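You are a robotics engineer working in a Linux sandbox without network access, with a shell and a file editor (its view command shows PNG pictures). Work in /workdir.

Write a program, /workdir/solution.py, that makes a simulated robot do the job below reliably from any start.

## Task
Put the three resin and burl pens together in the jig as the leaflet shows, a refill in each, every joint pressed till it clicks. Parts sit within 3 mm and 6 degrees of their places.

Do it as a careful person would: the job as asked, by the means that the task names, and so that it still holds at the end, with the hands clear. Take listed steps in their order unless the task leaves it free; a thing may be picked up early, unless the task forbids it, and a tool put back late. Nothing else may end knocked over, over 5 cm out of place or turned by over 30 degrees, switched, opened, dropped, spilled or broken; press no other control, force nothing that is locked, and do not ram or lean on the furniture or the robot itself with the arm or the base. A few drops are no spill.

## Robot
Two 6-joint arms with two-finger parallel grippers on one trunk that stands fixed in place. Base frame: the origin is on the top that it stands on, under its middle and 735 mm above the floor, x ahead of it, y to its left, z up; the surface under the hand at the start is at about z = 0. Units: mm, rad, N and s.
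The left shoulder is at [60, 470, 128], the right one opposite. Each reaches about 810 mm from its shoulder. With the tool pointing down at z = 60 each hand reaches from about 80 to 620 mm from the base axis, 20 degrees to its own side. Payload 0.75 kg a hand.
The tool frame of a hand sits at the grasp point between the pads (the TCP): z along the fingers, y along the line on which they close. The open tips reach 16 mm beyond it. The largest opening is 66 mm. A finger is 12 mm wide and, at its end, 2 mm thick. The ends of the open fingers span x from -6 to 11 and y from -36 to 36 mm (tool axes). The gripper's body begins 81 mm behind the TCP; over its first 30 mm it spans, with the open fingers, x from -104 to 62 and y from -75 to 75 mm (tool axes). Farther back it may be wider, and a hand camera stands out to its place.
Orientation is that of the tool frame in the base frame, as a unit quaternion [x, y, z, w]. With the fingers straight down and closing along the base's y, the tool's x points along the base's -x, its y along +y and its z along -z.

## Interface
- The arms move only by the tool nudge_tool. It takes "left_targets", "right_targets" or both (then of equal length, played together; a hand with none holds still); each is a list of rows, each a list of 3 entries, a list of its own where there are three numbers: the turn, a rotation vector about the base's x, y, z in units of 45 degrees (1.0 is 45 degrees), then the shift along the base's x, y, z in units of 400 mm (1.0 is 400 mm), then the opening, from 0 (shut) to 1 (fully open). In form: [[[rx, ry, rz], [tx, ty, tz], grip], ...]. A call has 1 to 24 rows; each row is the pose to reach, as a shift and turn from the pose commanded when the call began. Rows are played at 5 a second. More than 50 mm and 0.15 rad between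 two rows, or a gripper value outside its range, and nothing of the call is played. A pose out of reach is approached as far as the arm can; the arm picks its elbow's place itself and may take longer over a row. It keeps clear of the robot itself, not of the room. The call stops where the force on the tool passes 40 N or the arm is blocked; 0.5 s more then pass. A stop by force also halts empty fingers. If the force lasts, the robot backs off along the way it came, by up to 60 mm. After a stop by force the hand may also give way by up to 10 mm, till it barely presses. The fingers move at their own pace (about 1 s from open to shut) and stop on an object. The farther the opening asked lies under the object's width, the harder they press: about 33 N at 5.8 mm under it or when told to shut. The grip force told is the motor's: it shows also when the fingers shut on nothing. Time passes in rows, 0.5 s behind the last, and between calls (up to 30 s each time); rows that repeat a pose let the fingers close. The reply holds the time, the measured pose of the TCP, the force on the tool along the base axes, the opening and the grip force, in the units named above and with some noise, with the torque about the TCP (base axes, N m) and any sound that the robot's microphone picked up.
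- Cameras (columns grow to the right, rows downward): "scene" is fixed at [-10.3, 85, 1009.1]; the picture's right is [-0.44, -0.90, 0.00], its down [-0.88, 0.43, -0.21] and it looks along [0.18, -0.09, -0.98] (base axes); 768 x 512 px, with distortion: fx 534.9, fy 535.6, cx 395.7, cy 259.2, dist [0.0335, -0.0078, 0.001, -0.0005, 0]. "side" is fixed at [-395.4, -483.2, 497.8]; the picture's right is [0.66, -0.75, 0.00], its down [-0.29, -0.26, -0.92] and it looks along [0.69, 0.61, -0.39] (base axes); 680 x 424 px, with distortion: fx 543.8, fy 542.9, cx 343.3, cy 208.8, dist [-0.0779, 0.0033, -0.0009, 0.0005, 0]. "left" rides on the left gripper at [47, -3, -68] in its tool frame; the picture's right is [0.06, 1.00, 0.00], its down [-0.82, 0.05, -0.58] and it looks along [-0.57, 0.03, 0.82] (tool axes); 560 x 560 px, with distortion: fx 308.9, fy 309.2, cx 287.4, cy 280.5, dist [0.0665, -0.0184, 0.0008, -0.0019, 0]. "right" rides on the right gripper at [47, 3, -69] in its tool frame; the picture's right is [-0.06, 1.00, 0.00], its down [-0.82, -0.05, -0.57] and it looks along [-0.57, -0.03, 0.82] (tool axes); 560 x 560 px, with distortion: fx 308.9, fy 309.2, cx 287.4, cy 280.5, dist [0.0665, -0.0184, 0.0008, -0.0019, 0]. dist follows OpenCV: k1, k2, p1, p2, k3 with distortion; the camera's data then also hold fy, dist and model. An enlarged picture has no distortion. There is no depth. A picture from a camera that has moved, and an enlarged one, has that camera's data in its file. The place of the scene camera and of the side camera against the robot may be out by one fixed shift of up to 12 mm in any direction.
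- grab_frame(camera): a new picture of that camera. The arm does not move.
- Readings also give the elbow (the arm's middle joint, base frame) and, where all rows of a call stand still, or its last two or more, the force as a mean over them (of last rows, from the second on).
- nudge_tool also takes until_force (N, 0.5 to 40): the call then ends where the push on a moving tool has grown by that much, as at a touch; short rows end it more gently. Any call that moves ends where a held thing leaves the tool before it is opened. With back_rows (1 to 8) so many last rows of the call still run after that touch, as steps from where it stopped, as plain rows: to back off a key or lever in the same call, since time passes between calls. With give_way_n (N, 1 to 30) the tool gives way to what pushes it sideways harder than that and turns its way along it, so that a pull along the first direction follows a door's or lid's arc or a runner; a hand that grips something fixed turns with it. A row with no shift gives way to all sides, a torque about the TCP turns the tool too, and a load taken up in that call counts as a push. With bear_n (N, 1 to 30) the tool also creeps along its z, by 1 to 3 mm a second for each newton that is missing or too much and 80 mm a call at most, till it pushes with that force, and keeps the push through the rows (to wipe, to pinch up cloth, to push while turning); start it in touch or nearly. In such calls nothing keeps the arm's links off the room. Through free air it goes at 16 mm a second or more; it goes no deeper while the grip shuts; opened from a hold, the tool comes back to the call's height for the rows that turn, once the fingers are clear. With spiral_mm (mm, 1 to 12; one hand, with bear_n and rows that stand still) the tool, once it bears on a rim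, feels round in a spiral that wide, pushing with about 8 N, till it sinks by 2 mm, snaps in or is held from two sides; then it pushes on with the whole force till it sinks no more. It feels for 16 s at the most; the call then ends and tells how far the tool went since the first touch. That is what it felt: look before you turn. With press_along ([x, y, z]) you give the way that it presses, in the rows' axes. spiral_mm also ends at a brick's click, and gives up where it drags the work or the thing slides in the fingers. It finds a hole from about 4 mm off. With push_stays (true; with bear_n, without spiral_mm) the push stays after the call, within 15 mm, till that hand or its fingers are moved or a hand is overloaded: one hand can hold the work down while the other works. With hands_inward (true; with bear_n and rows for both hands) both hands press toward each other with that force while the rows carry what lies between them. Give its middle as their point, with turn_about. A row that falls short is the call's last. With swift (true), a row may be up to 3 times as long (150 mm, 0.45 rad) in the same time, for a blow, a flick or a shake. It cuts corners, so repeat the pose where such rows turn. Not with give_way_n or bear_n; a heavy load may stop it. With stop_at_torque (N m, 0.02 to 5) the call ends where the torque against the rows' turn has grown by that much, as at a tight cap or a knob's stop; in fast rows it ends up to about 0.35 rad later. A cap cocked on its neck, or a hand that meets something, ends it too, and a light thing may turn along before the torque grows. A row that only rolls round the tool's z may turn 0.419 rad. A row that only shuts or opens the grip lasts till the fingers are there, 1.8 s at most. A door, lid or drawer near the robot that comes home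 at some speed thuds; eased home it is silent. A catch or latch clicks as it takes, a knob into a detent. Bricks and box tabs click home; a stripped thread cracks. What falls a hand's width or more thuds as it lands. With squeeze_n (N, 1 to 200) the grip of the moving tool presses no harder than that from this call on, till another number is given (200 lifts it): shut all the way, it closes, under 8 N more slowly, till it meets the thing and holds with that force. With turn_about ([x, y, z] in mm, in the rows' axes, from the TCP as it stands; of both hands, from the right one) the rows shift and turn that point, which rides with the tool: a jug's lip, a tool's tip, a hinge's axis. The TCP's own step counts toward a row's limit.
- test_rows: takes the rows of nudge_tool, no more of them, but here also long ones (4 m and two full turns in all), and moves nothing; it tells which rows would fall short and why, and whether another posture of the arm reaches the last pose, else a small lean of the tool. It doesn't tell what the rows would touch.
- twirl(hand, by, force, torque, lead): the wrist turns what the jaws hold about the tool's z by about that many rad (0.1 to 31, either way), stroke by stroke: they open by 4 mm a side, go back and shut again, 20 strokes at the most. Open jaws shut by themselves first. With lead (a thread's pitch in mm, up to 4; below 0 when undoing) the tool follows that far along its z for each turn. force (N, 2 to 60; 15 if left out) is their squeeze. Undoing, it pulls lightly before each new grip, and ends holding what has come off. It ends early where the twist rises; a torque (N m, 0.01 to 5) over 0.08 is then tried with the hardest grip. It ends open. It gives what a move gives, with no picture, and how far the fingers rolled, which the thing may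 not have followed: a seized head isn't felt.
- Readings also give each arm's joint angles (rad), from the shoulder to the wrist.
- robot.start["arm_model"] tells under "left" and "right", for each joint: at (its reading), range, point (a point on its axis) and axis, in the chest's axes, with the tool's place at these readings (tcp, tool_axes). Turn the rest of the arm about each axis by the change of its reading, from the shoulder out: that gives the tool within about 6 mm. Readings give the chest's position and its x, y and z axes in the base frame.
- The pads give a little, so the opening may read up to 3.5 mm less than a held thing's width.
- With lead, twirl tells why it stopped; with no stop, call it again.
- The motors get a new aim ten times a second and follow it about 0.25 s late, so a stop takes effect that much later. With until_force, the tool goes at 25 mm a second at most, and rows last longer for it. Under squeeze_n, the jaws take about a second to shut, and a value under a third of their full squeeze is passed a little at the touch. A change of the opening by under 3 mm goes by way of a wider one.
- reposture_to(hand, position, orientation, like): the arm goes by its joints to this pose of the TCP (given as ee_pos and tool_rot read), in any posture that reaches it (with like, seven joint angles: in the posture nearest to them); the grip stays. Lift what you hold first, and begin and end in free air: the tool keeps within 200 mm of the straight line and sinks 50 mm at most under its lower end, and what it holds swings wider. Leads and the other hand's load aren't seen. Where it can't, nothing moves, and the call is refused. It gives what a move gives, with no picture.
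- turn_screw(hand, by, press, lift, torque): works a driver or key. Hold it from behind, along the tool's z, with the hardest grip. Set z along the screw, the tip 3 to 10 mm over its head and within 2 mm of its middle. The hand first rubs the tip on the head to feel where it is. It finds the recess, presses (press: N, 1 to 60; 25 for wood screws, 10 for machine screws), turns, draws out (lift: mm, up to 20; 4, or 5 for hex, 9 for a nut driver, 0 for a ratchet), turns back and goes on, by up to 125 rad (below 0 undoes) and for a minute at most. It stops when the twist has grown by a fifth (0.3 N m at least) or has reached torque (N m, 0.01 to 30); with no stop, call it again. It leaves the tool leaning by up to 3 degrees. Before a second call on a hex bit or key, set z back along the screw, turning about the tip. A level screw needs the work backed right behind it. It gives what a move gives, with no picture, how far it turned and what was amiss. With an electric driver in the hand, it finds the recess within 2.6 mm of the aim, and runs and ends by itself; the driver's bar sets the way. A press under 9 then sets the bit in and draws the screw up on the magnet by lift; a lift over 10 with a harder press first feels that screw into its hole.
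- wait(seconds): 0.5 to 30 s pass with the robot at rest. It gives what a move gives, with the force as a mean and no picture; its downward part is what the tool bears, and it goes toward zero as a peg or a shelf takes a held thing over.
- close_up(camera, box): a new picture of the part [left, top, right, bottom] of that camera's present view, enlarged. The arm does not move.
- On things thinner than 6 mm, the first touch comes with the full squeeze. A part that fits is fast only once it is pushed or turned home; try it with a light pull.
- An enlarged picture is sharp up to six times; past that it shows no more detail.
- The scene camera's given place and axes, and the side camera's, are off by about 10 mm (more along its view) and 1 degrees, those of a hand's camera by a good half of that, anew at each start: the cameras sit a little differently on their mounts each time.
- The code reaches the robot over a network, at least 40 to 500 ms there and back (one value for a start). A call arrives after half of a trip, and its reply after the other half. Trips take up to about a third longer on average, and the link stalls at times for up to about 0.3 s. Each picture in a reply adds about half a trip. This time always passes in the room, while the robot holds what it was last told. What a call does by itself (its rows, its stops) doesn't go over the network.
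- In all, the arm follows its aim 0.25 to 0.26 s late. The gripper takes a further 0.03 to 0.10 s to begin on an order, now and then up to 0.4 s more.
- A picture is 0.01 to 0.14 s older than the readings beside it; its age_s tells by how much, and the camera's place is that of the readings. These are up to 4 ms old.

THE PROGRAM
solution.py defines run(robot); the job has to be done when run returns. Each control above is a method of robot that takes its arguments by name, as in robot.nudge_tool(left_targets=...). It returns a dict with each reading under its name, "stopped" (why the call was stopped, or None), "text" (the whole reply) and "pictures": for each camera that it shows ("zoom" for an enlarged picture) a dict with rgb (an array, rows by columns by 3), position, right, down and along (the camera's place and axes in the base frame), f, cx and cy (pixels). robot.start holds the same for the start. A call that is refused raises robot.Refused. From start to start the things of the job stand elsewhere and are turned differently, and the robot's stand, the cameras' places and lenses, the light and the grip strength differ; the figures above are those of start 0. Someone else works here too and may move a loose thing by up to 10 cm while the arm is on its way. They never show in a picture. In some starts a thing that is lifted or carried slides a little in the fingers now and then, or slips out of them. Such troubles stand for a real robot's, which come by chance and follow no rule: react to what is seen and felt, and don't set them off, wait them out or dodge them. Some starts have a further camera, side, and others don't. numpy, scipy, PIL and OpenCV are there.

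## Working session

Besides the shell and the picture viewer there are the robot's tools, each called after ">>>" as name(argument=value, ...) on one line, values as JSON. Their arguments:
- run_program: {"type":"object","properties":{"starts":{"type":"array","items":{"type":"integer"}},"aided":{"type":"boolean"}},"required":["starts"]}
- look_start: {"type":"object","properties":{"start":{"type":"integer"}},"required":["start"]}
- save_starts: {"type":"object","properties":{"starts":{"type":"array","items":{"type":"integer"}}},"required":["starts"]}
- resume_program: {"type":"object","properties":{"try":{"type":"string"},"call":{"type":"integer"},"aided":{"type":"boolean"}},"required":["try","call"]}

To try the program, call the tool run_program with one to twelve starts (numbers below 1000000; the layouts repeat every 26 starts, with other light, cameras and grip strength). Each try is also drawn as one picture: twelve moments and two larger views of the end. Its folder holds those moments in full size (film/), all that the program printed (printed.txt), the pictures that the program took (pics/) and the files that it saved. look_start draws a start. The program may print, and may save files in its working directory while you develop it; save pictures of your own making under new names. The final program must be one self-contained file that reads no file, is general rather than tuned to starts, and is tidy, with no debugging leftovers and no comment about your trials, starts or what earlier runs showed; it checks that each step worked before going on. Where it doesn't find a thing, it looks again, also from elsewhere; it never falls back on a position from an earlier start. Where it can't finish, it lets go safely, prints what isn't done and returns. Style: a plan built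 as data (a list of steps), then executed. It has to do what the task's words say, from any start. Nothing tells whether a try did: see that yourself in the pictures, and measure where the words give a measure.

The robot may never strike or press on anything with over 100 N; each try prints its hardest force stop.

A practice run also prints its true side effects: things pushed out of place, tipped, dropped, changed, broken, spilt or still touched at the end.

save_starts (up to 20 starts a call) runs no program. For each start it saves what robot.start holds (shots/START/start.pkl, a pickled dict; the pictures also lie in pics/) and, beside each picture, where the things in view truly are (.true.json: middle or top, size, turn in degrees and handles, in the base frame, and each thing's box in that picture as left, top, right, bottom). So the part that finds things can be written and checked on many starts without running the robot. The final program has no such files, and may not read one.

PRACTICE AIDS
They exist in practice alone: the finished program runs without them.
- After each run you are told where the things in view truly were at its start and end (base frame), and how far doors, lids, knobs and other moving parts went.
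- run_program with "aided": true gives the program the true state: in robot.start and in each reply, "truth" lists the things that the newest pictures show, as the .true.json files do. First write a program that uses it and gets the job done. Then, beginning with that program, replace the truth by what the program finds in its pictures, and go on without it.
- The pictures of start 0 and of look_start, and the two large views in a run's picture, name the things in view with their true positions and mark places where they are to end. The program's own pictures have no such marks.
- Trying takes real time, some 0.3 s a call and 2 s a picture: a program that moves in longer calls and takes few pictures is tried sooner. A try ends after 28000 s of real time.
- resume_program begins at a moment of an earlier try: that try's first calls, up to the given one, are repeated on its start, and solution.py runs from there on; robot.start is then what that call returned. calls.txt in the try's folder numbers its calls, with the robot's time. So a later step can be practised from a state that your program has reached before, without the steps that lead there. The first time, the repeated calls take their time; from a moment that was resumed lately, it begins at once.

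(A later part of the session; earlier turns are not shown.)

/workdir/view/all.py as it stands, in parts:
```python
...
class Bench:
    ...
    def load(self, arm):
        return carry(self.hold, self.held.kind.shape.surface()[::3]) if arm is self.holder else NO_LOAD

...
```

```bash
cd /workdir && cat tools/mv.py; python3 tools/mv.py 036 632 660; cat src/d_kinematics.py
```

```text
import pickle,sys
sys.path.insert(0,'/workdir/tools')
from lib import *
np.set_printoptions(precision=1)
L=pickle.load(open(glob.glob('/workdir/runs/'+sys.argv[1]+'*/log.pkl')[0],'rb')); a,b=int(sys.argv[2]),int(sys.argv[3])
for e in L:
    if e['kind']=='move' and a<=e['call']<=b:
        t=e['text']; f=[l for l in t.split('\n') if l.startswith(e['hand']+'_ft_force')]
        ex=[x for x in t.split('\n') if not x.startswith(('time','left_','right_','chest','left joints','right joints'))]
        print(e['call'],e['hand'][0],carry(e['tool'],PINCH),(e['cmd']-e['q'])*1e3,np.array2string(e['q'],precision=2),e['width'],f[0].split(':')[1],*ex)
633 r [-17.7  64.1 195.3] [  0.1 -32.2   2.9  -8.5  -8.8   5.2] [ 1.38  0.59  0.9  -0.51  1.25  0.98] 12.9  [0.9, 8.3, 1.5]
634 r [-17.5  63.3 192.4] [  0.  -18.3  -8.4  -5.5  -3.5   4.2] [ 1.38  0.59  0.91 -0.51  1.24  0.98] 12.9  [0.5, -1.4, -0.4]
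636 r [-17.9  62.7 189.6] [ -0.2 -18.9 -10.7  -5.   -3.7   4.2] [ 1.38  0.59  0.92 -0.51  1.24  0.98] 12.9  [-1.5, -4.2, -1.1]
637 r [-17.8  63.8 187.6] [  0.3 -16.  -11.3  -6.9   1.4   4.2] [ 1.38  0.59  0.92 -0.51  1.24  0.98] 12.9  [0.2, 0.0, 0.5]
638 r [-16.8  62.9 186.4] [ -1.  -10.2   8.5   6.8   0.    4. ] [ 1.38  0.58  0.94 -0.52  1.22  0.99] 12.9  [2.5, 8.4, 9.8]
639 r [-16.9  62.4 186.2] [-0.9 -1.6 13.5  9.9  3.   1.9] [ 1.38  0.58  0.95 -0.52  1.22  0.99] 12.9  [0.0, 4.4, 11.5]
640 r [-17.3  62.3 186.4] [-0.8  7.2 16.5 11.6  8.8  2.1] [ 1.38  0.58  0.95 -0.52  1.22  0.99] 12.9  [-0.1, 3.0, 13.4]
641 r [-17.1  61.9 186.9] [ -1.1 -22.3  -6.3   0.5  -9.1   2.3] [ 1.38  0.58  0.95 -0.52  1.22  0.99] 12.9  [0.3, -1.4, 0.2]
642 r [-17.9  62.8 190.9] [ -0.9 -28.5  -3.7  -4.5  -6.    0.3] [ 1.38  0.57  0.95 -0.52  1.22  1.  ] 12.9  [-0.8, 1.1, -2.5]
644 r [-18.   64.9 189.9] [ -1.2 -25.1  -4.8  -4.4  -7.8   4.3] [ 1.38  0.57  0.95 -0.52  1.21  0.99] 12.9  [-0.6, -0.3, -0.4]
645 r [-17.1  66.4 186.9] [ -0.7 -16.6  -8.2  -1.3   2.1   2.3] [ 1.38  0.58  0.95 -0.52  1.2   0.99] 12.9  [1.5, 5.8, 3.4]
646 r [-16.6  62.1 186.6] [  3.7   4.7 -14.8   4.8   9.1   1.4] [ 1.38  0.6   0.91 -0.53  1.26  1.  ] 12.9  [-0.8, -8.6, 2.3]
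647 r [-16.9  62.1 186.4] [ 3.8  7.6 -1.1  5.6  5.4  0.1] [ 1.38  0.6   0.9  -0.53  1.27  1.  ] 12.9  [-2.7, -9.0, 5.9]
648 r [-15.9  62.  186.3] [ 3.2 12.1  6.6 16.1  7.2  2.5] [ 1.38  0.61  0.9  -0.54  1.27  1.  ] 12.9  [0.0, -5.1, 10.6]
649 r [-16.9  63.9 186.7] [  3.4 -18.5 -12.8  -4.3  -2.3   0.7] [ 1.38  0.61  0.9  -0.53  1.26  1.  ] 12.9  [-0.1, -4.5, -0.2]
650 r [-17.1  63.9 191. ] [  3.6 -30.5  -6.7  -6.4  -5.9  -0.3] [ 1.38  0.6   0.89 -0.53  1.27  1.  ] 12.9  [-0.3, -3.0, -3.5]
652 r [-19.   65.3 191. ] [  0.1 -30.4  -6.3  -4.   -2.4   2.7] [ 1.39  0.6   0.89 -0.52  1.26  1.  ] 12.9  [1.0, 7.7, 0.9]
653 r [-19.8  65.9 191.3] [  0.6 -29.8  -5.8  -9.3  -2.4   6.7] [ 1.39  0.6   0.89 -0.52  1.26  1.  ] 12.9  [1.0, 6.7, 1.4]
654 r [-19.5  65.2 190.2] [  0.7 -29.5  -9.7  -7.2  -3.    2.7] [ 1.39  0.6   0.89 -0.52  1.26  1.  ] 12.9  [-0.1, 2.2, -1.4]
655 r [-19.2  64.4 187.7] [  0.3 -15.4 -10.7  -4.3  -7.2   0.7] [ 1.39  0.61  0.89 -0.53  1.26  1.  ] 12.9  [-1.6, -12.1, -3.0]
656 r [-16.7  62.3 186.8] [  3.9   1.9 -11.3   2.6   5.7   7.3] [ 1.39  0.63  0.86 -0.54  1.31  1.02] 12.9  [-1.6, -9.0, 3.2]
657 r [-16.6  63.1 186.5] [3.8 5.5 1.  6.  7.6 3.1] [ 1.39  0.63  0.86 -0.54  1.31  1.03] 12.9  [-0.1, 2.6, 8.9]
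658 r [-15.8  62.8 186.4] [ 3.7 11.8  5.4 14.9 11.7  3.6] [ 1.39  0.63  0.86 -0.55  1.31  1.03] 12.9  [0.5, 2.0, 11.1]
659 r [-16.1  63.  187.3] [  3.2 -18.1 -13.4   0.8  -5.5   2. ] [ 1.39  0.63  0.86 -0.55  1.31  1.03] 12.9  [-2.3, -9.2, -2.4]
660 r [-16.6  63.2 193. ] [  3.4 -28.1  -5.5  -3.   -9.    0. ] [ 1.39  0.62  0.85 -0.55  1.31  1.03] 12.9  [0.2, -1.2, -2.5]
# ------------------------------------------------------------------------------------ the arms

MOVING_JOINTS = [0, 1, 3, 4, 5, 6]


class Linkage:
    """An arm with a spherical wrist.  At zero angles it points straight up."""

    def __init__(self, model, chest):
        at, points, axes, limits = (np.array(model[key], float)[MOVING_JOINTS]
                                    for key in ("at", "point", "axis", "range"))
        undone, upright_points, upright_axes = np.eye(4), [], []
        for angle, point, axis in zip(at, points, unit(axes)):
            upright_points.append(carry(undone, point))
            upright_axes.append(undone[:3, :3] @ axis)
            undone = undone @ pose(point) @ pose(rotation=turn(-angle * axis)) @ pose(-point)
        self.signs = np.sign(np.sum(upright_axes, axis=1))
        self.limits = np.sort(limits * self.signs[:, None], axis=1)
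        self.shoulder = upright_points[1] + np.round(chest)
        self.upper = upright_points[2] - upright_points[1]
        self.fore = upright_points[4][2] - upright_points[2][2]
        self.hand = carry(undone, model["tcp"])[2] - upright_points[4][2]

    def frames(self, q):
        """The frame of each link, and last that of the tool, in the base frame."""
        offsets = (self.shoulder, (0, 0, 0), (self.upper[0], 0, self.upper[2]), (0, 0, self.fore),
                   (0, 0, 0), (0, 0, self.hand))
        frame, frames = np.eye(4), []
        for i, (angle, offset) in enumerate(zip(q, offsets)):
            c, s = math.cos(angle), math.sin(angle)
            about_z = i in (0, 3, 5)
            frame = frame @ pose(offset, [[c, -s, 0], [s, c, 0], [0, 0, 1]] if about_z
                                 else [[c, 0, s], [0, 1, 0], [-s, 0, c]])
            frames.append(frame)
        return frames

    def tool(self, q):
        return self.frames(q)[-1]

    def angles(self, tool):
        """Joint angles for a tool pose, elbow up, or None if it lies too far."""
        wrist = tool[:3, 3] - self.hand * tool[:3, 2] - self.shoulder
        upper, bend = math.hypot(self.upper[0], self.upper[2]), math.atan2(self.upper[0], self.upper[2])
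        span = np.linalg.norm(wrist)
        cosine = (span ** 2 - upper ** 2 - self.fore ** 2) / (2 * upper * self.fore)
        if abs(cosine) > 0.9995:
            return None
        elbow = math.acos(cosine)
        swing = math.atan2(wrist[1], wrist[0])
        lift = (math.atan2(math.hypot(wrist[0], wrist[1]), wrist[2]) - bend
                - math.atan2(self.fore * math.sin(elbow), upper + self.fore * cosine))
        rest = turn([0, -(lift + elbow + bend), 0]) @ turn([0, 0, -swing]) @ tool[:3, :3]
        return np.array([swing, lift, elbow + bend, math.atan2(rest[1, 2], rest[0, 2]),
                         math.acos(np.clip(rest[2, 2], -1, 1)), math.atan2(rest[2, 1], -rest[2, 0])])

    def slopes(self, q, point):
        """How a point of the tool moves with each joint, in mm per rad."""
        frames = self.frames(q)
        place = carry(frames[-1], point)
        return np.column_stack([np.cross(frame[:3, 2 if i in (0, 3, 5) else 1], place - frame[:3, 3])
                                for i, frame in enumerate(frames)])

    def slack(self, q):
        """How far (rad) the angles stay from the joints' ends and from stretched postures."""
        if q is None:
            return -1.0
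        stretched = q[2] - math.atan2(self.upper[0], self.upper[2]) - 0.15
        return min((q - self.limits[:, 0]).min(), (self.limits[:, 1] - q).min(), stretched,
                   q[4] - 0.25)

    def leverage(self, q):
        """Gravity's moment about each joint, in units of the hand's weight times a metre."""
        frames = self.frames(q)
        elbow, wrist, tip = (frames[i][:3, 3] for i in (2, 3, 5))
        masses = ((0.6 * elbow + 0.4 * self.shoulder, 0.9, 1), ((elbow + wrist) / 2, 0.8, 2),
                  ((wrist + tip) / 2, 1.0, 5))
        moments = np.zeros(6)
        for i, frame in enumerate(frames):
            axis = frame[:3, 2 if i in (0, 3, 5) else 1]
            for place, weight, last_joint in masses:
                if i <= last_joint:
                    arm = place - frame[:3, 3]
                    moments[i] += weight * (arm[0] * axis[1] - arm[1] * axis[0]) / 1000
        return moments


class Calibration:
    """Kalman estimate of where an arm's tool and camera truly are, given its motor angles."""

    JOINTS, SAG, MOUNT, BASE = slice(0, 6), slice(6, 12), slice(12, 18), slice(18, 24)
    SIGMA = np.r_[[0.04] * 6, [0.015] * 6, [0.012] * 3, 5, 5, 10, 0.002, 0.002, 0.02, 20.0, 20.0, 2.0]
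    STEPS = SIGMA * 1e-3

    def __init__(self, linkage, base, mount):
        self.linkage, self.base, self.told_mount = linkage, base, mount
        self.state = np.zeros(24)
        self.covariance = np.diag(self.SIGMA ** 2)

    def mount(self, state=None):
        return stepped(self.told_mount, (self.state if state is None else state)[self.MOUNT])

    def origin(self, state=None):
        return stepped(self.base, (self.state if state is None else state)[self.BASE])

    def errors(self, q, state):
        return state[self.JOINTS] + state[self.SAG] * self.linkage.leverage(q)

    def tool(self, q, state=None):
        state = self.state if state is None else state
        return self.origin(state) @ self.linkage.tool(q + self.errors(q, state))

    def camera(self, q, state=None):
        return self.tool(q, state) @ self.mount(state)

    def angles(self, tool):
        """The motor angles that truly put the tool there, or None."""
        q = self.linkage.angles(inverse(self.origin()) @ tool)
        return None if q is None else q - self.errors(q, self.state)

    def travelled(self, angles):
        """Let the estimate age as the joints turn."""
        self.covariance[self.JOINTS, self.JOINTS] += np.diag(2e-8 + 3e-6 * np.abs(angles))

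    def predict(self, model):
        """A pose that depends on the state, its slopes, and the information matrix of it."""
        now = model(self.state)
        slopes = np.column_stack([step_between(now, model(self.state + step))
                                  for step in np.diag(self.STEPS)]) / self.STEPS
        floor = np.linalg.inv(spread(0.05, 0.1))
        return now, slopes, np.linalg.inv(slopes @ self.covariance @ slopes.T + floor)

    def correct(self, model, match):
        """Take in a match that began from `predict(model)`."""
        now, slopes, trust = self.predict(model)
        gain = self.covariance @ slopes.T @ trust
        self.state = self.state + gain @ step_between(now, match.pose)
        narrowed = np.linalg.inv(trust) - np.linalg.inv(trust + match.information)
        self.covariance = self.covariance - gain @ narrowed @ gain.T
```

```bash
cd /workdir && python3 - <<'E'
import json,glob
f=sorted(glob.glob('shots/0/pics/*.true.json'))
print(f)
d=json.load(open(f[0]))
print(json.dumps(d)[:1500])
E
cat src/b_picture.py src/h_sight.py; cat tools/show.sh
```

```text
['shots/0/pics/000_left.true.json', 'shots/0/pics/000_right.true.json', 'shots/0/pics/000_scene.true.json', 'shots/0/pics/000_side.true.json']
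{"time_s": 0.0, "things": [{"name": "gold nib", "centre": [217.0, 185.0, 41.0], "size": [13.0, 13.0, 42.0], "yaw": -90.0, "tilt": 0, "foot_top_z": [20.0, 62.0]}, {"name": "ink refill", "centre": [363.0, -136.0, 71.0], "size": [5.0, 5.0, 98.0], "yaw": -90.0, "tilt": 2, "foot_top_z": [22.0, 120.0]}, {"name": "silver nib", "centre": [217.0, 237.0, 41.0], "size": [13.0, 13.0, 42.0], "yaw": -90.0, "tilt": 0, "foot_top_z": [20.0, 62.0]}, {"name": "ink refill", "centre": [364.0, -188.0, 71.0], "size": [5.0, 5.0, 98.0], "yaw": -90.0, "tilt": 2, "foot_top_z": [22.0, 120.0]}, {"name": "black nib", "centre": [217.0, 289.0, 41.0], "size": [13.0, 13.0, 42.0], "yaw": -90.0, "tilt": 0, "foot_top_z": [20.0, 62.0]}, {"name": "ink refill", "centre": [364.0, -239.0, 71.0], "size": [5.0, 5.0, 98.0], "yaw": -90.0, "tilt": 2, "foot_top_z": [22.0, 120.0]}, {"name": "long teal barrel", "centre": [118.0, 171.0, 29.0], "size": [16.0, 16.0, 58.0], "yaw": -33.0, "tilt": 0, "foot_top_z": [0.0, 58.0]}, {"name": "gold band", "centre": [363.0, 289.0, 38.0], "size": [17.0, 17.0, 33.0], "yaw": -90.0, "tilt": 0, "foot_top_z": [21.0, 54.0], "box": [442, 188, 471, 211]}, {"name": "short teal barrel", "centre": [410.0, -177.0, 39.0], "size": [16.0, 16.0, 42.0], "yaw": 100.0, "tilt": 0, "foot_top_z": [18.0, 60.0]}, {"name": "gold clip cap", "centre": [215.0, -187.0, 46.0], "size": [14.0, 18.0, 44.0], "yaw": -90.0, "tilt": 0, "foot_top_z": [24.0, 69.0]}, {"name": "long red barrel", "centre": [422.0, 290.0, 47.0], "
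# ------------------------------------------------------------------------------------ pictures

def chroma(rgb):
    """Red against green and blue against green."""
    levels = np.log(np.asarray(rgb, np.float32) + 6)
    return levels[..., ::2] - levels[..., 1:2]


class Picture:
    """A camera picture with its lens.  `told` is the reported camera pose, `pose` the true one."""

    def __init__(self, data, balance=1.0):
        self.rgb = np.asarray(data["rgb"])
        self.smooth = cv2.GaussianBlur((self.rgb * balance).astype(np.float32), (0, 0), 0.7)
        self.size = np.array(self.rgb.shape[1::-1])
        self.focal = np.array([data["f"], data.get("fy", data["f"])], float)
        self.centre = np.array([data["cx"], data["cy"]], float)
        self.distortion = np.array(data.get("dist", np.zeros(5)), float)
        axes = np.column_stack([data["right"], data["down"], data["along"]])
        self.told = pose(data["position"], Rotation.from_matrix(axes).as_matrix())
        self.pose = self.told.copy()
        self.hidden = np.zeros(self.rgb.shape[:2], np.uint8)
        self.edge_maps = {}

    def pixels(self, points):
        """Pixels of points given in the camera's own frame."""
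        depth = np.maximum(points[..., 2], 1.0)
        x, y = points[..., 0] / depth, points[..., 1] / depth
        k1, k2, p1, p2, _ = self.distortion
        r2 = np.minimum(x * x + y * y, 2.2)
        gain = 1 + k1 * r2 + k2 * r2 * r2
        bent = np.stack([x * gain + 2 * p1 * x * y + p2 * (r2 + 2 * x * x),
                         y * gain + 2 * p2 * x * y + p1 * (r2 + 2 * y * y)], -1)
        return bent * self.focal + self.centre

    def project(self, points):
        return self.pixels(carry(inverse(self.pose), points))

    def rays(self, pixels):
        lens = np.array([[self.focal[0], 0, self.centre[0]], [0, self.focal[1], self.centre[1]],
                         [0, 0, 1]])
        flat = cv2.undistortPoints(np.asarray(pixels, float).reshape(-1, 1, 2), lens,
                                   self.distortion).reshape(-1, 2)
        return unit(np.column_stack([flat, np.ones(len(flat))])) @ self.pose[:3, :3].T

    def on_level(self, pixels, height):
        rays, eye = self.rays(pixels), self.pose[:3, 3]
        return eye + rays * ((height - eye[2]) / np.minimum(rays[:, 2:], -1e-3))

    def shows(self, pixels, border=3):
        inside = np.all((pixels > border) & (pixels < self.size - 1 - border), axis=-1)
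        column, row = np.moveaxis(np.where(inside[..., None], pixels, 0).astype(int), -1, 0)
        return inside & (self.hidden[row, column] == 0)

    def sample(self, pixels, image=None):
        grid = np.asarray(pixels, np.float32)
        rows = grid.reshape(-1, grid.shape[-2], 2)
        values = cv2.remap(self.smooth if image is None else image, rows, None, cv2.INTER_LINEAR,
                           borderMode=cv2.BORDER_REPLICATE)
        return values.reshape(*grid.shape[:-1], -1)

    def patch(self, pixels, margin=0):
        """A mask of the convex hull of these pixels."""
        hull = cv2.convexHull(np.clip(pixels, -1e4, 1e4).astype(np.int32))
        mask = cv2.fillConvexPoly(np.zeros_like(self.hidden), hull, 1)
        return cv2.polylines(mask, [hull], True, 1, max(1, int(2 * margin)))

    def hide(self, pixels, margin=3):
        self.hidden |= self.patch(pixels, margin)

    def edges(self, shrink):
        """How much of an edge there is, from 0 to 1, across each of eight directions."""
        if shrink not in self.edge_maps:
            rows, columns = self.size[::-1] // shrink
            small = cv2.resize(self.smooth[:rows * shrink, :columns * shrink], (columns, rows),
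                               interpolation=cv2.INTER_AREA)
            dx, dy = (cv2.Sobel(np.log(small + 10), -1, *order) for order in ((1, 0), (0, 1)))
            change = [np.linalg.norm(dx * math.cos(angle) + dy * math.sin(angle), axis=-1)
                      for angle in np.arange(8) * math.pi / 8]
            self.edge_maps[shrink] = [
                cv2.GaussianBlur(np.clip((change[i] - 0.8 * change[i - 4]) / 0.6, 0, 1), (0, 0), 0.8)
                for i in range(8)]
        return self.edge_maps[shrink]


@dataclass
class Outline:
    """Points on a model's visible edges, in the model's frame.

    Seen from the camera, the body lies to the left of the tangent.  `contrast` weighs the colour
    channels so that the sum rises into the body; all zeros stand for any change of colour.
    """
    points: np.ndarray
    tangents: np.ndarray
    contrast: np.ndarray


@dataclass
class Match:
    pose: np.ndarray          # of the model, in the camera's frame
    information: np.ndarray   # what the picture alone tells about a step of that pose
    found: int                # edge points that fit
    expected: int             # edge points that should show

    @property
    def share(self):
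        return self.found / max(self.expected, 1)


def edge_profiles(picture, model_pose, outline, reach):
    """Edge strength across each shown outline point: points, pixels, normals, offsets, strength."""
    seen = carry(model_pose, outline.points)
    pixels = picture.pixels(seen)
    keep = picture.shows(pixels) & (seen[:, 2] > 15)
    points, pixels, contrast = outline.points[keep], pixels[keep], outline.contrast[keep]
    along = unit(picture.pixels(carry(model_pose, points + 0.05 * outline.tangents[keep])) - pixels)
    across = np.column_stack([along[:, 1], -along[:, 0]])
    offsets = np.arange(-reach - 1.0, reach + 1.01, 0.5)
    if not len(points):
        return points, pixels, across, offsets[1:-1], np.zeros((0, len(offsets) - 2))
    line = pixels[:, None] + across[:, None] * offsets[:, None]
    colour = sum(picture.sample(line + side * along[:, None]) for side in (-1.5, 0, 1.5)) / 3
    change = (colour[:, 2:] - colour[:, :-2]) / (colour.mean(1, keepdims=True) + 8)
    strength = np.where(contrast.any(1)[:, None], np.einsum("nsc,nc->ns", change, contrast),
                        np.sqrt((change ** 2).mean(2)))
    return points, pixels, across, offsets[1:-1], strength


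def pose_slopes(picture, model_pose, points, across):
    """How far each point moves across its edge, in pixels, for a step of the model's pose."""
    here = picture.pixels(carry(model_pose, points))
    sizes = np.array([1e-4] * 3 + [1e-2] * 3)
    moved = [picture.pixels(carry(stepped(model_pose, step), points)) for step in np.diag(sizes)]
    return np.column_stack([((there - here) * across).sum(1) for there in moved]) / sizes


def match_edges(picture, outline_for, guess, trust, reaches, start=None, noise=0.5, worth=200):
    """Fit a model's pose in the camera's frame to the picture's edges.

    `trust` is the information matrix of the guess, `reaches` the search widths (pixels) from
    coarse to fine, and `outline_for(eye)` gives the edges visible from a point of the model's frame.
    All edge points together count as `worth` independent ones at the most.
    """
    current = guess if start is None else start
    result = Match(current, np.zeros((6, 6)), 0, 0)
    for reach in reaches:
        outline = outline_for(inverse(current)[:3, 3])
        points, pixels, across, offsets, strength = edge_profiles(picture, current, outline, reach)
        rows = np.arange(len(points))
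        favoured = np.minimum(strength, 0.12 + 0.25 * strength) * np.exp(-0.7 * (offsets / reach) ** 2)
        peaks = (strength[:, 1:-1] >= strength[:, :-2]) & (strength[:, 1:-1] >= strength[:, 2:])
        best = (favoured[:, 1:-1] * peaks).argmax(1) + 1
        before, peak, after = (strength[rows, best + side] for side in (-1, 0, 1))
        sharp = (peak > 0.025) & (peak >= before) & (peak >= after)
        if sharp.sum() < 8:
            return Match(current, np.zeros((6, 6)), 0, len(points))
        offset = offsets[best] + 0.25 * (before - after) / np.minimum(before - 2 * peak + after, -1e-6)
        targets = (pixels + across * offset[:, None])[sharp]
        points, across = points[sharp], across[sharp]
        width = max(noise, reach / 6)
        for _ in range(4):
            misses = ((targets - picture.pixels(carry(current, points))) * across).sum(1)
            slopes = pose_slopes(picture, current, points, across)
            weights = min(0.25, worth / len(points)) / (width ** 2 + misses ** 2)
            information = slopes.T @ (slopes * weights[:, None])
            pull = slopes.T @ (weights * misses) - trust @ step_between(guess, current)
            current = stepped(current, np.linalg.solve(information + trust, pull))
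        result = Match(current, information, int((np.abs(misses) < 1.6 * width).sum()), len(rows))
    return result


def slide(picture, outline_for, guess, trust):
    """Slide a model's outline over the picture: its best score, and the pose in the camera's frame."""
    outline = outline_for(inverse(guess)[:3, 3])
    pixels = picture.pixels(carry(guess, outline.points))
    shown = picture.shows(pixels)
    if shown.sum() < 12:
        return 0.0, guess
    points, pixels = outline.points[shown], pixels[shown]
    along = picture.pixels(carry(guess, points + 0.05 * outline.tangents[shown])) - pixels
    directions = np.round(np.arctan2(-along[:, 0], along[:, 1]) * 8 / math.pi).astype(int) % 8
    middle = points.mean(0)
    slopes = pose_slopes(picture, guess, np.array([middle, middle]), np.eye(2))
    gain = np.linalg.solve(trust, slopes.T)
    wander = slopes @ gain
    shrink = max(1, round(0.4 * picture.focal[0] / carry(guess, middle)[2]))
    span = int(np.clip(3 * math.sqrt(wander.diagonal().max()) / shrink, 2, 120))
    maps = [np.pad(edges, span + 1, constant_values=0.15) for edges in picture.edges(shrink)]
    score = sum(maps[direction][row + 1:row + 2 * span + 2, column + 1:column + 2 * span + 2]
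                for direction, (column, row) in zip(directions, (pixels // shrink).astype(int)))
    shifts = np.stack(np.meshgrid(*[np.arange(-span, span + 1) * shrink] * 2), -1).reshape(-1, 2)
    score = score.ravel() / len(points) - 0.008 * (shifts @ np.linalg.inv(wander) * shifts).sum(1)
    return score.max(), stepped(guess, gain @ np.linalg.solve(wander, shifts[score.argmax()]))


def locate(picture, outline_for, guess, trust, starts=None, worth=15):
    """Fit a model near a guess.  The poses, also that of the match, are in the board's frame."""
    def seen(frame):
        return inverse(picture.pose) @ frame

    scale = picture.focal[0] / max(seen(guess)[2, 3], 60)
    noise = max(0.5, 0.08 * scale)
    reaches = [max(noise * 4, scale * reach) for reach in (2.0, 1.2, 0.7, 0.4, 0.3)]
    slid = sorted((slide(picture, outline_for, seen(start), trust) for start in starts or [guess]),
                  key=lambda scored: -scored[0])
    match = max((match_edges(picture, outline_for, seen(guess), trust, reaches, start, noise, worth)
                 for _, start in slid[:3]), key=lambda match: match.found)
    match.pose = picture.pose @ match.pose
    return match


# ------------------------------------------------------------------------------------ recognising

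# A resin's chroma (u, v) lies where a * u + b * v + c is positive for each of its rows.
RESINS = {"teal": ((-1, -0.46, -0.07), (-1, 0, 0.03), (-0.35, -1, 0.08), (0, 1, 0.33)),
          "red": ((1, 0.5, -0.13), (1, 0, -0.15), (0.25, -1, 0.02), (0, 1, 0.42)),
          "purple": ((0.5, 1, -0.11), (1, -0.1, -0.01), (-0.6, 1, 0.05))}
WORK_AREA = ((-215.0, -440.0), (260.0, 440.0))


def tint(rgb, colour):
    """Positive where pixels have a resin's colour."""
    rows = np.array(RESINS[colour], np.float32)
    return (chroma(rgb) @ rows[:, :2].T + rows[:, 2]).min(-1)


def resin_mask(picture, colour):
    soft = cv2.GaussianBlur(picture.smooth, (0, 0), 0.5 + picture.focal[0] / 1000)
    mask = (tint(soft, colour) > 0) & (soft.max(-1) > 35) & (picture.hidden == 0)
    return cv2.morphologyEx(mask.astype(np.uint8), cv2.MORPH_CLOSE, np.ones((3, 3)))


def blobs(mask, least):
    """Middle pixels of the mask's patches, the largest first."""
    _, _, stats, middles = cv2.connectedComponentsWithStats(mask)
    areas = stats[1:, cv2.CC_STAT_AREA]
    return [middles[1 + i] for i in np.argsort(-areas) if areas[i] >= least]


def colour_of(picture, points):
    """The middling colour of those points that the picture shows, or None if it shows few."""
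    pixels = picture.project(points)
    shown = picture.shows(pixels)
    return np.median(picture.sample(pixels[shown]), axis=0) if shown.mean() > 0.8 else None


def is_blue(picture, frame):
    """Whether the end of a refill at this pose shows its blue."""
    colour = colour_of(picture, carry(frame, REFILL.shape.surface(91.5, 96.5) * (0.6, 0.6, 1)))
    return colour is not None and chroma(colour)[0] < 0.05 and chroma(colour) @ (-1, 1) > 0.25


def grounds(point, slack=7.0):
    """The heights on which a thing may rest at a place."""
    outside = np.maximum(np.subtract(BOARD[0], point), np.subtract(point, BOARD[1]))[:2].max()
    return [height for height, possible in ((0.0, outside > -slack), (BOARD_TOP, outside < slack))
            if possible]


def lying_pose(shape, middle, heading):
    """A part on its side, its x pointing up."""
    axis = turn(UP * math.radians(heading))[:, 0]
    return advanced(frame_along(middle, axis, UP), -shape.length / 2)


def rest_trust(kind, lying, wander):
    """How well a resting part's pose is known, if it may have wandered so many millimetres."""
    if lying:
        return spread((4 * wander, 2, 0.1), (0.7, wander, wander), (0, 0, kind.shape.length / 2))
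    return spread((0.4, 0.4, 0.1), (wander, wander, 0.7))


def resin_overlap(picture, mask, kind, frame):
    """Share of the resin in the picture and of the resin of a barrel at this pose that coincide."""
    shape = kind.shape
    expected = picture.patch(picture.project(carry(frame, shape.surface(*kind.resin))))
    burl = (kind.resin[1], shape.length) if kind.resin[0] == 0 else (0, kind.resin[0])
    toward = carry(inverse(frame), picture.pose[:3, 3])[2] - np.mean(kind.resin)
    if toward * (np.mean(burl) - np.mean(kind.resin)) > 0:
        expected &= 1 - picture.patch(picture.project(carry(frame, shape.surface(*burl))))
    expected = (expected > 0) & (picture.hidden == 0)
    _, labels = cv2.connectedComponents(mask)
    seen = np.isin(labels, labels[expected]) & (mask > 0)
    return (seen & expected).sum() / max((seen | expected).sum(), 1)


def recognise(picture, pixel, kind, colour):
    """How well (0 to 1) a part of this kind explains what shows round a pixel, and its pose."""
    shape, guesses = kind.shape, []
    marked = np.mean(kind.resin) if kind.resin else shape.length / 2
    for ground in (0.0, BOARD_TOP):
        upright, flat = (picture.on_level(pixel, ground + height)[0] for height in (marked, shape.radius))
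        if kind.resin and ground in grounds(upright, 12):
            guesses.append(pose((*upright[:2], ground)))
        if ground in grounds(flat, 12):
            guesses += [advanced(lying_pose(shape, flat, heading), shape.length / 2 - marked)
                        for heading in range(0, 360, 10)]
    mask = resin_mask(picture, colour) if kind.resin else None

    def overlap(frame):
        return resin_overlap(picture, mask, kind, frame) if kind.resin else 1.0

    slid = []
    for guess in guesses:
        trust = rest_trust(kind, lean(guess) > 45, 4) + spread(0.1, 1e3)
        score, start = slide(picture, shape.outline, inverse(picture.pose) @ guess, trust)
        slid.append((score + 0.2 * (lean(guess) < 45), picture.pose @ start))
    slid.sort(key=lambda scored: -scored[0])
    best = (0.0, None)
    for _, start in sorted(slid[:8], key=lambda scored: -scored[0] * overlap(scored[1]))[:3]:
        match = locate(picture, shape.outline, start, rest_trust(kind, lean(start) > 45, 1.5))
        if match.expected > 40 and min(abs(match.pose[2, 3] - ground - shape.radius * (lean(start) > 45))
                                       for ground in grounds(Part(kind, colour, match.pose).middle)) < 5:
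            best = max(best, (match.share * min(1, overlap(match.pose) / 0.8), match.pose),
                       key=lambda scored: scored[0])
    return best


def leaflet_pose(x, y, yaw):
    return pose((x, y, 0), turn(UP * math.radians(yaw)) @ turn([0, -math.radians(LEAFLET_SLOPE), 0]))


def find_leaflet(picture):
    """The best match of the leaflet, found by the wooden patch in its plan of the jig."""
    usual, patch = leaflet_pose(190, 0, 0), np.mean(LEAFLET_PLAN[:2], axis=0)
    up, across = np.meshgrid(np.arange(-60.0, 180, 3), np.arange(-480.0, 480, 3), indexing="ij")
    pixels = picture.project(carry(usual, np.stack([up, across, 0 * up], -1)))
    warmth = np.clip(chroma(picture.sample(pixels)) @ (1, -1), 0, 0.6) * picture.shows(pixels)
    score = 1.8 * cv2.blur(warmth, (46, 14)) - 1.8 * cv2.blur(warmth, (58, 26))
    trust = spread((0.2, 0.2, 3), (10, 10, 0.7), patch, usual[:3, :3].T)
    guesses = []
    for _, i, j in peaks(score, 3, 12):
        for frame in (leaflet_pose(0, 0, yaw) for yaw in range(-20, 21, 5)):
            middle = carry(frame, patch)
            guesses.append(shifted(frame, picture.on_level(pixels[i, j], middle[2])[0] - middle))
    return max((locate(picture, leaflet_outline, guess, trust, worth=50) for guess in guesses),
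               key=lambda match: match.found)


#!/bin/bash
# show.sh RUNPREFIX : condensed log
grep -v "  look" /workdir/runs/$1*/out.txt -h | cut -c1-${W:-150} | awk '/settle/{n++; next} {if(n) printf "   (%d settles)\n", n; n=0; print}'
```

```bash
cd /workdir && python3 tools/ov.py 036 -s700 -c2 r635 635 r643 643; tools/show.sh 035 | head -120
```

```text
== checkpoint 623 gold clip cap cpu 0
   put roll 0 cost 0.38
   fit 626 held gold clip cap 50/64 [-17.8  -6.6 256.4] axis [10.5  4.9] change [-0.2  0.   0.3] [-0.4 -0.2 -0.4]
   fit 626 jig 22/30 [ 0.1 -0.  -0. ] axis [0. 0.] 0.0
   fit 627 teal short barrel 111/129 [-18.8  62.6 131.3] axis [ 0.1 -0.2] moved [0.  0.4 0.1]
   put roll 0 cost 0.39
   fit 629 held gold clip cap 58/94 [-17.7  62.9 190.1] axis [ 0.1 -0.5] change [0.1 0.1 0.4] [ 0.1  0.1 -0.2]
   fit 629 teal short barrel 98/129 [-18.6  62.2 131. ] axis [ 0.3 -0. ] moved [ 0.3 -0.3 -0.3]
   (3 settles)
   fit 633 held gold clip cap 60/94 [-18.2  62.6 178.7] axis [0.5 0.4] change [ 0.  -0.  -0.2] [-0.1 -0.   0.1]
   fit 633 teal short barrel 90/119 [-18.4  62.3 131.1] axis [0.4 0.1] moved [0.4 0.2 0. ]
   (1 settles)
   dip [0.2 1.1 0.1]
   bear 3 [1.  1.3 7.6] pinch [1.5 1.5] [-0.7 -5.1  4.9  6.1  1.6  2.6] 12.9
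   bear 6 [ 1.2 -0.6  7.4] pinch [ 1.7 -0.3] [-0.7 -3.   2.9  7.9 -4.8  1.4] 12.9
   bear 9 [ 1.  -0.5  7.3] pinch [ 1.5 -0.2] [-0.3 -0.6 -1.   6.1 -0.8  0.8] 12.9
   bear 12 [-0.5 -1.2  7.2] pinch [ 0.1 -0.9] [-1.   0.9 -0.8  0.6 -5.6 -0.9] 12.9
   bear 0 [-0.2 -0.2  7.8] pinch [0.4 0. ] [-0.5  1.6 -1.2  0.6  0.1 -0.7] 12.9
   fit 641 held gold clip cap 62/94 [-18.2  63.5 176.1] axis [ 0.2 -0.6] change [ 0.1 -0.1  0.2] [-0. -0.  0.]
   fit 641 teal short barrel 85/112 [-18.1  63.8 131. ] axis [0.6 1.3] moved [ 0.4  2.5 -0. ]
   (2 settles)
   dip [ 0.9 -0.3 -0.1]
   bear 3 [ 0.7 -2.9  7.5] pinch [ 1.3 -2.7] [  1.6  12.2 -22.3   2.5   7.5  -4.3] 12.9
   bear 6 [ 1.2 -2.7  7.3] pinch [ 1.8 -2.4] [  1.4   7.1 -13.3   4.4   1.2  -1.7] 12.9
   bear 9 [ 1.1 -2.9  7.2] pinch [ 1.7 -2.5] [  1.3   5.8 -10.1   4.2  -2.5  -1.2] 12.9
   bear 12 [ 1.2 -2.3  7.1] pinch [ 1.9 -1.9] [ 1.1 -0.   0.3  4.1 -8.9 -1. ] 12.9
   bear 0 [1.4 0.9 7.6] pinch [1.9 1.1] [ 0.9 -1.7  2.3  3.9  3.6 -0.8] 12.9
   fit 652 held gold clip cap 69/94 [-16.7  65.5 173.8] axis [0.3 1.2] change [-0.3 -0.1  2.3] [-0.  -0.1  0. ]
   fit 652 teal short barrel 79/114 [-18.4  61.4 131. ] axis [0.5 0.3] moved [-0.4 -3.2 -0. ]
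   (5 settles)
   dip [-0.7 -1.2  0. ]
   bear 3 [ 1.5 -0.   7.4] pinch [2.1 0.3] [ 1.9 -4.6  5.9  1.2 -3.1  8.5] 12.9
   bear 6 [ 1.7 -1.4  7.2] pinch [ 2.4 -1.1] [ 1.9 -0.  -0.9  3.8 -3.2  0.6] 12.9
   bear 9 [ 1.4 -1.9  6.7] pinch [ 2.1 -1.6] [ 2.1  0.3 -1.6  1.9 -5.3  0.9] 12.9
   bear 12 [ 1.8 -3.1  5.9] pinch [ 2.5 -2.7] [ 2.5  1.8 -4.8  3.7 -7.2  1.9] 12.9
   bear 0 [-1.  -1.3  1.2] pinch [-0.3 -0.8] [-1.7 -3.7 -6.7  0.3 -2.9  0.4] 12.9
   fit 664 held gold clip cap 60/93 [-18.7  61.7 179. ] axis [0.8 0.3] change [-0.8  0.5  0.9] [ 0.  -0.1  0.8]
   fit 664 teal short barrel 95/121 [-18.7  61.9 130.9] axis [0.5 0.1] moved [-0.3  0.4 -0.1]
   (7 settles)
   dip [0.6 0.3 1.6]
   dip [1.3 1.8 0.2]
   bear 3 [ 3.6 -0.4  7.7] pinch [ 4.1 -0.2] [ 4.7 -2.5  0.7  4.6  2.6  4.9] 12.9
   bear 6 [ 3.2 -1.1  7.4] pinch [ 3.7 -0.8] [ 4.3 -1.7  1.1  4.  -1.1  2.9] 12.9
   bear 9 [ 3.1 -2.3  7.3] pinch [ 3.6 -2. ] [ 4.   2.  -4.9  5.8 -1.5  1.4] 12.9
   bear 12 [ 2.2 -3.7  7.1] pinch [ 2.8 -3.3] [ 2.6  2.6 -4.9  5.9 -9.4 -2.5] 12.9
   bear 0 [ 1.9 -1.1  8.1] pinch [ 2.4 -1. ] [ 2.4  3.3 -3.9  3.7  1.3 -2.1] 12.9
   fit 680 held gold clip cap 60/95 [-17.3  61.5 176.9] axis [ 0.6 -0.7] change [0.2 0.1 0.1] [0.  0.1 0. ]
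   fit 680 teal short barrel 92/116 [-18.5  62.3 131. ] axis [0.6 0.1] moved [0.3 0.4 0.2]
   (2 settles)
   dip [-0.2  0.9  0.1]
   bear 3 [-0.3 -3.2  2.2] pinch [ 0.4 -2.8] [  2.    1.9 -18.1  -4.7   0.6  -1.9] 12.9
   bear 6 [ 1.1 -2.2  1.7] pinch [ 1.6 -1.9] [ 1.7 -0.2  0.2  1.1 -8.7  2.4] 12.9
   bear 9 [ 1.7 -1.7  1.4] pinch [ 2.2 -1.5] [ 1.6  1.6 -4.9  5.9 -1.4 -5.7] 12.9
   bear 12 [ 1.5 -2.5  1.2] pinch [ 2.  -2.2] [ 1.2  1.9 -3.9  5.5 -5.8 -0.1] 12.9
   bear 14 [-0.4 -2.5  1.1] pinch [ 0.2 -2.2] [-1.8  4.7 -8.6  5.4 -4.6 -2.8] 12.9
   bear 16 [-1.6 -1.7  0.9] pinch [-1.1 -1.4] [-3.5  3.4 -5.9  3.5 -5.3 -2.6] 12.9
   bear 18 [-1.7 -1.8  1. ] pinch [-1.2 -1.5] [-3.8  3.1 -4.6  3.2 -7.   0.7] 12.9
   bear 20 [-2.2 -0.9  0.8] pinch [-1.7 -0.7] [-3.8  1.7 -2.2  0.3 -5.8  2.7] 12.9
   bear 23 [-2.4 -0.8  0.7] pinch [-1.8 -0.6] [-4.2  1.5 -1.7  0.1 -6.2  1. ] 12.9
   bear 26 [-2.5 -1.2  0.5] pinch [-1.9 -0.9] [-4.2  1.6 -1.7  0.  -7.9  1.2] 12.9
   bear 29 [-2.6 -1.1  0.4] pinch [-2.  -0.8] [-4.4  1.3 -0.8 -0.1 -8.2  1.6] 12.9
   bear 0 [-2.   0.4  1.8] pinch [-1.5  0.6] [-4.1  2.6 -0.8  1.8 -0.4  0.7] 12.9
   fit 697 held gold clip cap 62/93 [-20.2  62.5 176.4] axis [ 0.5 -1.1] change [0. 0. 0.] [-0.  0.  0.]
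   fit 697 teal short barrel 87/111 [-18.3  62.4 130.9] axis [0.4 0.1] moved [-0.   0.1 -0.1]
   (5 settles)
   dip [ 0.5 -2.1 -0.9]
   bear 3 [ 0.3 -3.2  2.1] pinch [ 1.  -2.9] [  1.7   4.5 -21.8   0.3   4.1  -9.1] 12.9
   bear 6 [ 1.9 -1.3  1.6] pinch [ 2.4 -1.1] [ 1.9  2.5 -7.5  5.8  3.1  0.7] 12.9
   bear 9 [ 1.6 -2.3  1.5] pinch [ 2.1 -2.1] [ 1.4  1.9 -3.9  5.4 -5.3 -3.4] 12.9
   bear 12 [ 1.7 -2.4  1.4] pinch [ 2.3 -2.1] [  1.2  -3.2   5.6   5.3 -14.2  -3.3] 12.9
   bear 14 [ 1.2 -1.9  1.3] pinch [ 1.7 -1.6] [ 0.7  2.2 -5.1  5.7 -2.8 -3.1] 12.9
   bear 16 [-0.3 -1.9  1.1] pinch [ 0.3 -1.6] [-0.4  2.2 -3.1  0.2 -6.6 -2.9] 12.9
   bear 18 [-0.7 -1.1  1. ] pinch [-0.  -0.8] [-0.3  2.8 -3.8 -1.7 -2.   1.5] 12.9
   bear 20 [-1.4 -1.5  0.7] pinch [-0.7 -1.2] [-1.6  2.4 -3.2 -1.5 -5.6  1.6] 12.9
   bear 23 [-1.5 -1.   0.7] pinch [-0.9 -0.7] [-1.8  3.1 -4.  -2.  -2.7  2.2] 12.9
   bear 26 [-2.4 -1.4  0.6] pinch [-1.8 -1.1] [-4.   3.  -3.9 -0.  -6.6  2.2] 12.9
   bear 29 [-2.5 -1.5  0.5] pinch [-1.9 -1.2] [-4.1  3.  -3.8 -0.1 -7.1  2.4] 12.9
   bear 0 [-2.6  0.4  2.6] pinch [-2.   0.5] [-4.   3.1  1.8 -2.1 -3.3  2.6] 12.9
   fit 717 held gold clip cap 65/94 [-20.6  61.6 177.2] axis [ 0.3 -0.9] change [-0.   0.   0.5] [-0. -0. -0.]
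   fit 717 teal short barrel 88/114 [-18.9  62.2 130.9] axis [0.  0.2] moved [-0.9 -0.1 -0. ]
   (6 settles)
   dip [1.8 0.4 0.1]
   bear 3 [ 2.4 -3.6  7.7] pinch [ 2.9 -3.4] [  4.8  10.  -18.3   1.6   4.1  -3.9] 12.9
   bear 6 [ 2.4 -3.3  7.6] pinch [ 3. -3.] [ 4.5  5.9 -9.7  1.2 -2.3 -5.1] 12.9
   bear 9 [ 2.9 -3.5  7.5] pinch [ 3.5 -3.2] [ 4.5  4.2 -7.7  4.1 -4.6 -0.9] 12.9
   bear 12 [ 3.2 -3.3  7.3] pinch [ 3.7 -3. ] [ 4.7  2.3 -4.4  4.2 -6.4 -0.6] 12.9
   bear 0 [ 3.4 -0.8  7.7] pinch [ 3.9 -0.6] [ 4.2  0.7 -2.   5.9  3.3 -0.2] 12.9
   fit 731 held gold clip cap 54/95 [-17.4  62.5 177. ] axis [ 0.  -0.7] change [ 0.  -0.1  1.5] [ 0.1  0.  -0. ]
   fit 731 teal short barrel 92/117 [-18.2  62.2 130.9] axis [0.6 0.1] moved [ 1.2 -0.  -0. ]
   (4 settles)
   dip [-1.1  0.1  0. ]
   bear 3 [-1.6 -3.1  2.1] pinch [-1.  -2.7] [ -0.6   2.5 -19.4  -3.7  -0.3   3.9] 12.9
   bear 6 [ 0.3 -0.9  1.5] pinch [ 0.8 -0.7] [ 0.3  2.  -5.4  1.5  0.8 -2.4] 12.9
   bear 9 [ 0.4 -1.2  1.4] pinch [ 0.9 -1. ] [ 0.   2.4 -5.   3.2 -0.8 -1.3] 12.9
   bear 12 [ 0.2 -1.5  1.4] pinch [ 0.7 -1.3] [-0.5  2.6 -4.8  3.4 -2.7 -1.1] 12.9
   bear 14 [ 0.  -2.1  1. ] pinch [ 0.5 -1.8] [-0.6  3.3 -6.7  3.6 -3.9 -1.1] 12.9
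   bear 16 [-0.2 -2.7  1.1] pinch [ 0.3 -2.4] [-0.9  3.  -4.3  3.1 -8.9  1.6] 12.9
   bear 18 [-0.5 -1.2  1.1] pinch [ 0.1 -1. ] [-1.5  3.3 -5.9  3.1 -1.4 -0.5] 12.9
   bear 20 [-1.1 -1.8  1. ] pinch [-0.5 -1.5] [-1.8  3.2 -4.7  0.9 -5.7 -0.6] 12.9
   bear 23 [-1.5 -1.9  0.9] pinch [-1.  -1.6] [-2.3  3.  -3.9 -0.1 -7.3  1.6] 12.9
   bear 26 [-3.4 -1.3  0.7] pinch [-2.9 -1. ] [-5.6  2.7 -3.4 -0.3 -8.4 -2.2] 12.9
   bear 29 [-4.  -1.9  0.7] pinch [-3.4 -1.5] [ -6.7   2.5  -1.8  -0.2 -13.2   2.2] 12.9
   bear 0 [-3.4  2.2  2. ] pinch [-2.9  2.3] [-6.4  1.9 -0.6  1.2  5.3  0.2] 12.9
TROUBLE gold clip cap it does not go in
== checkpoint 750 trouble cpu 2
```

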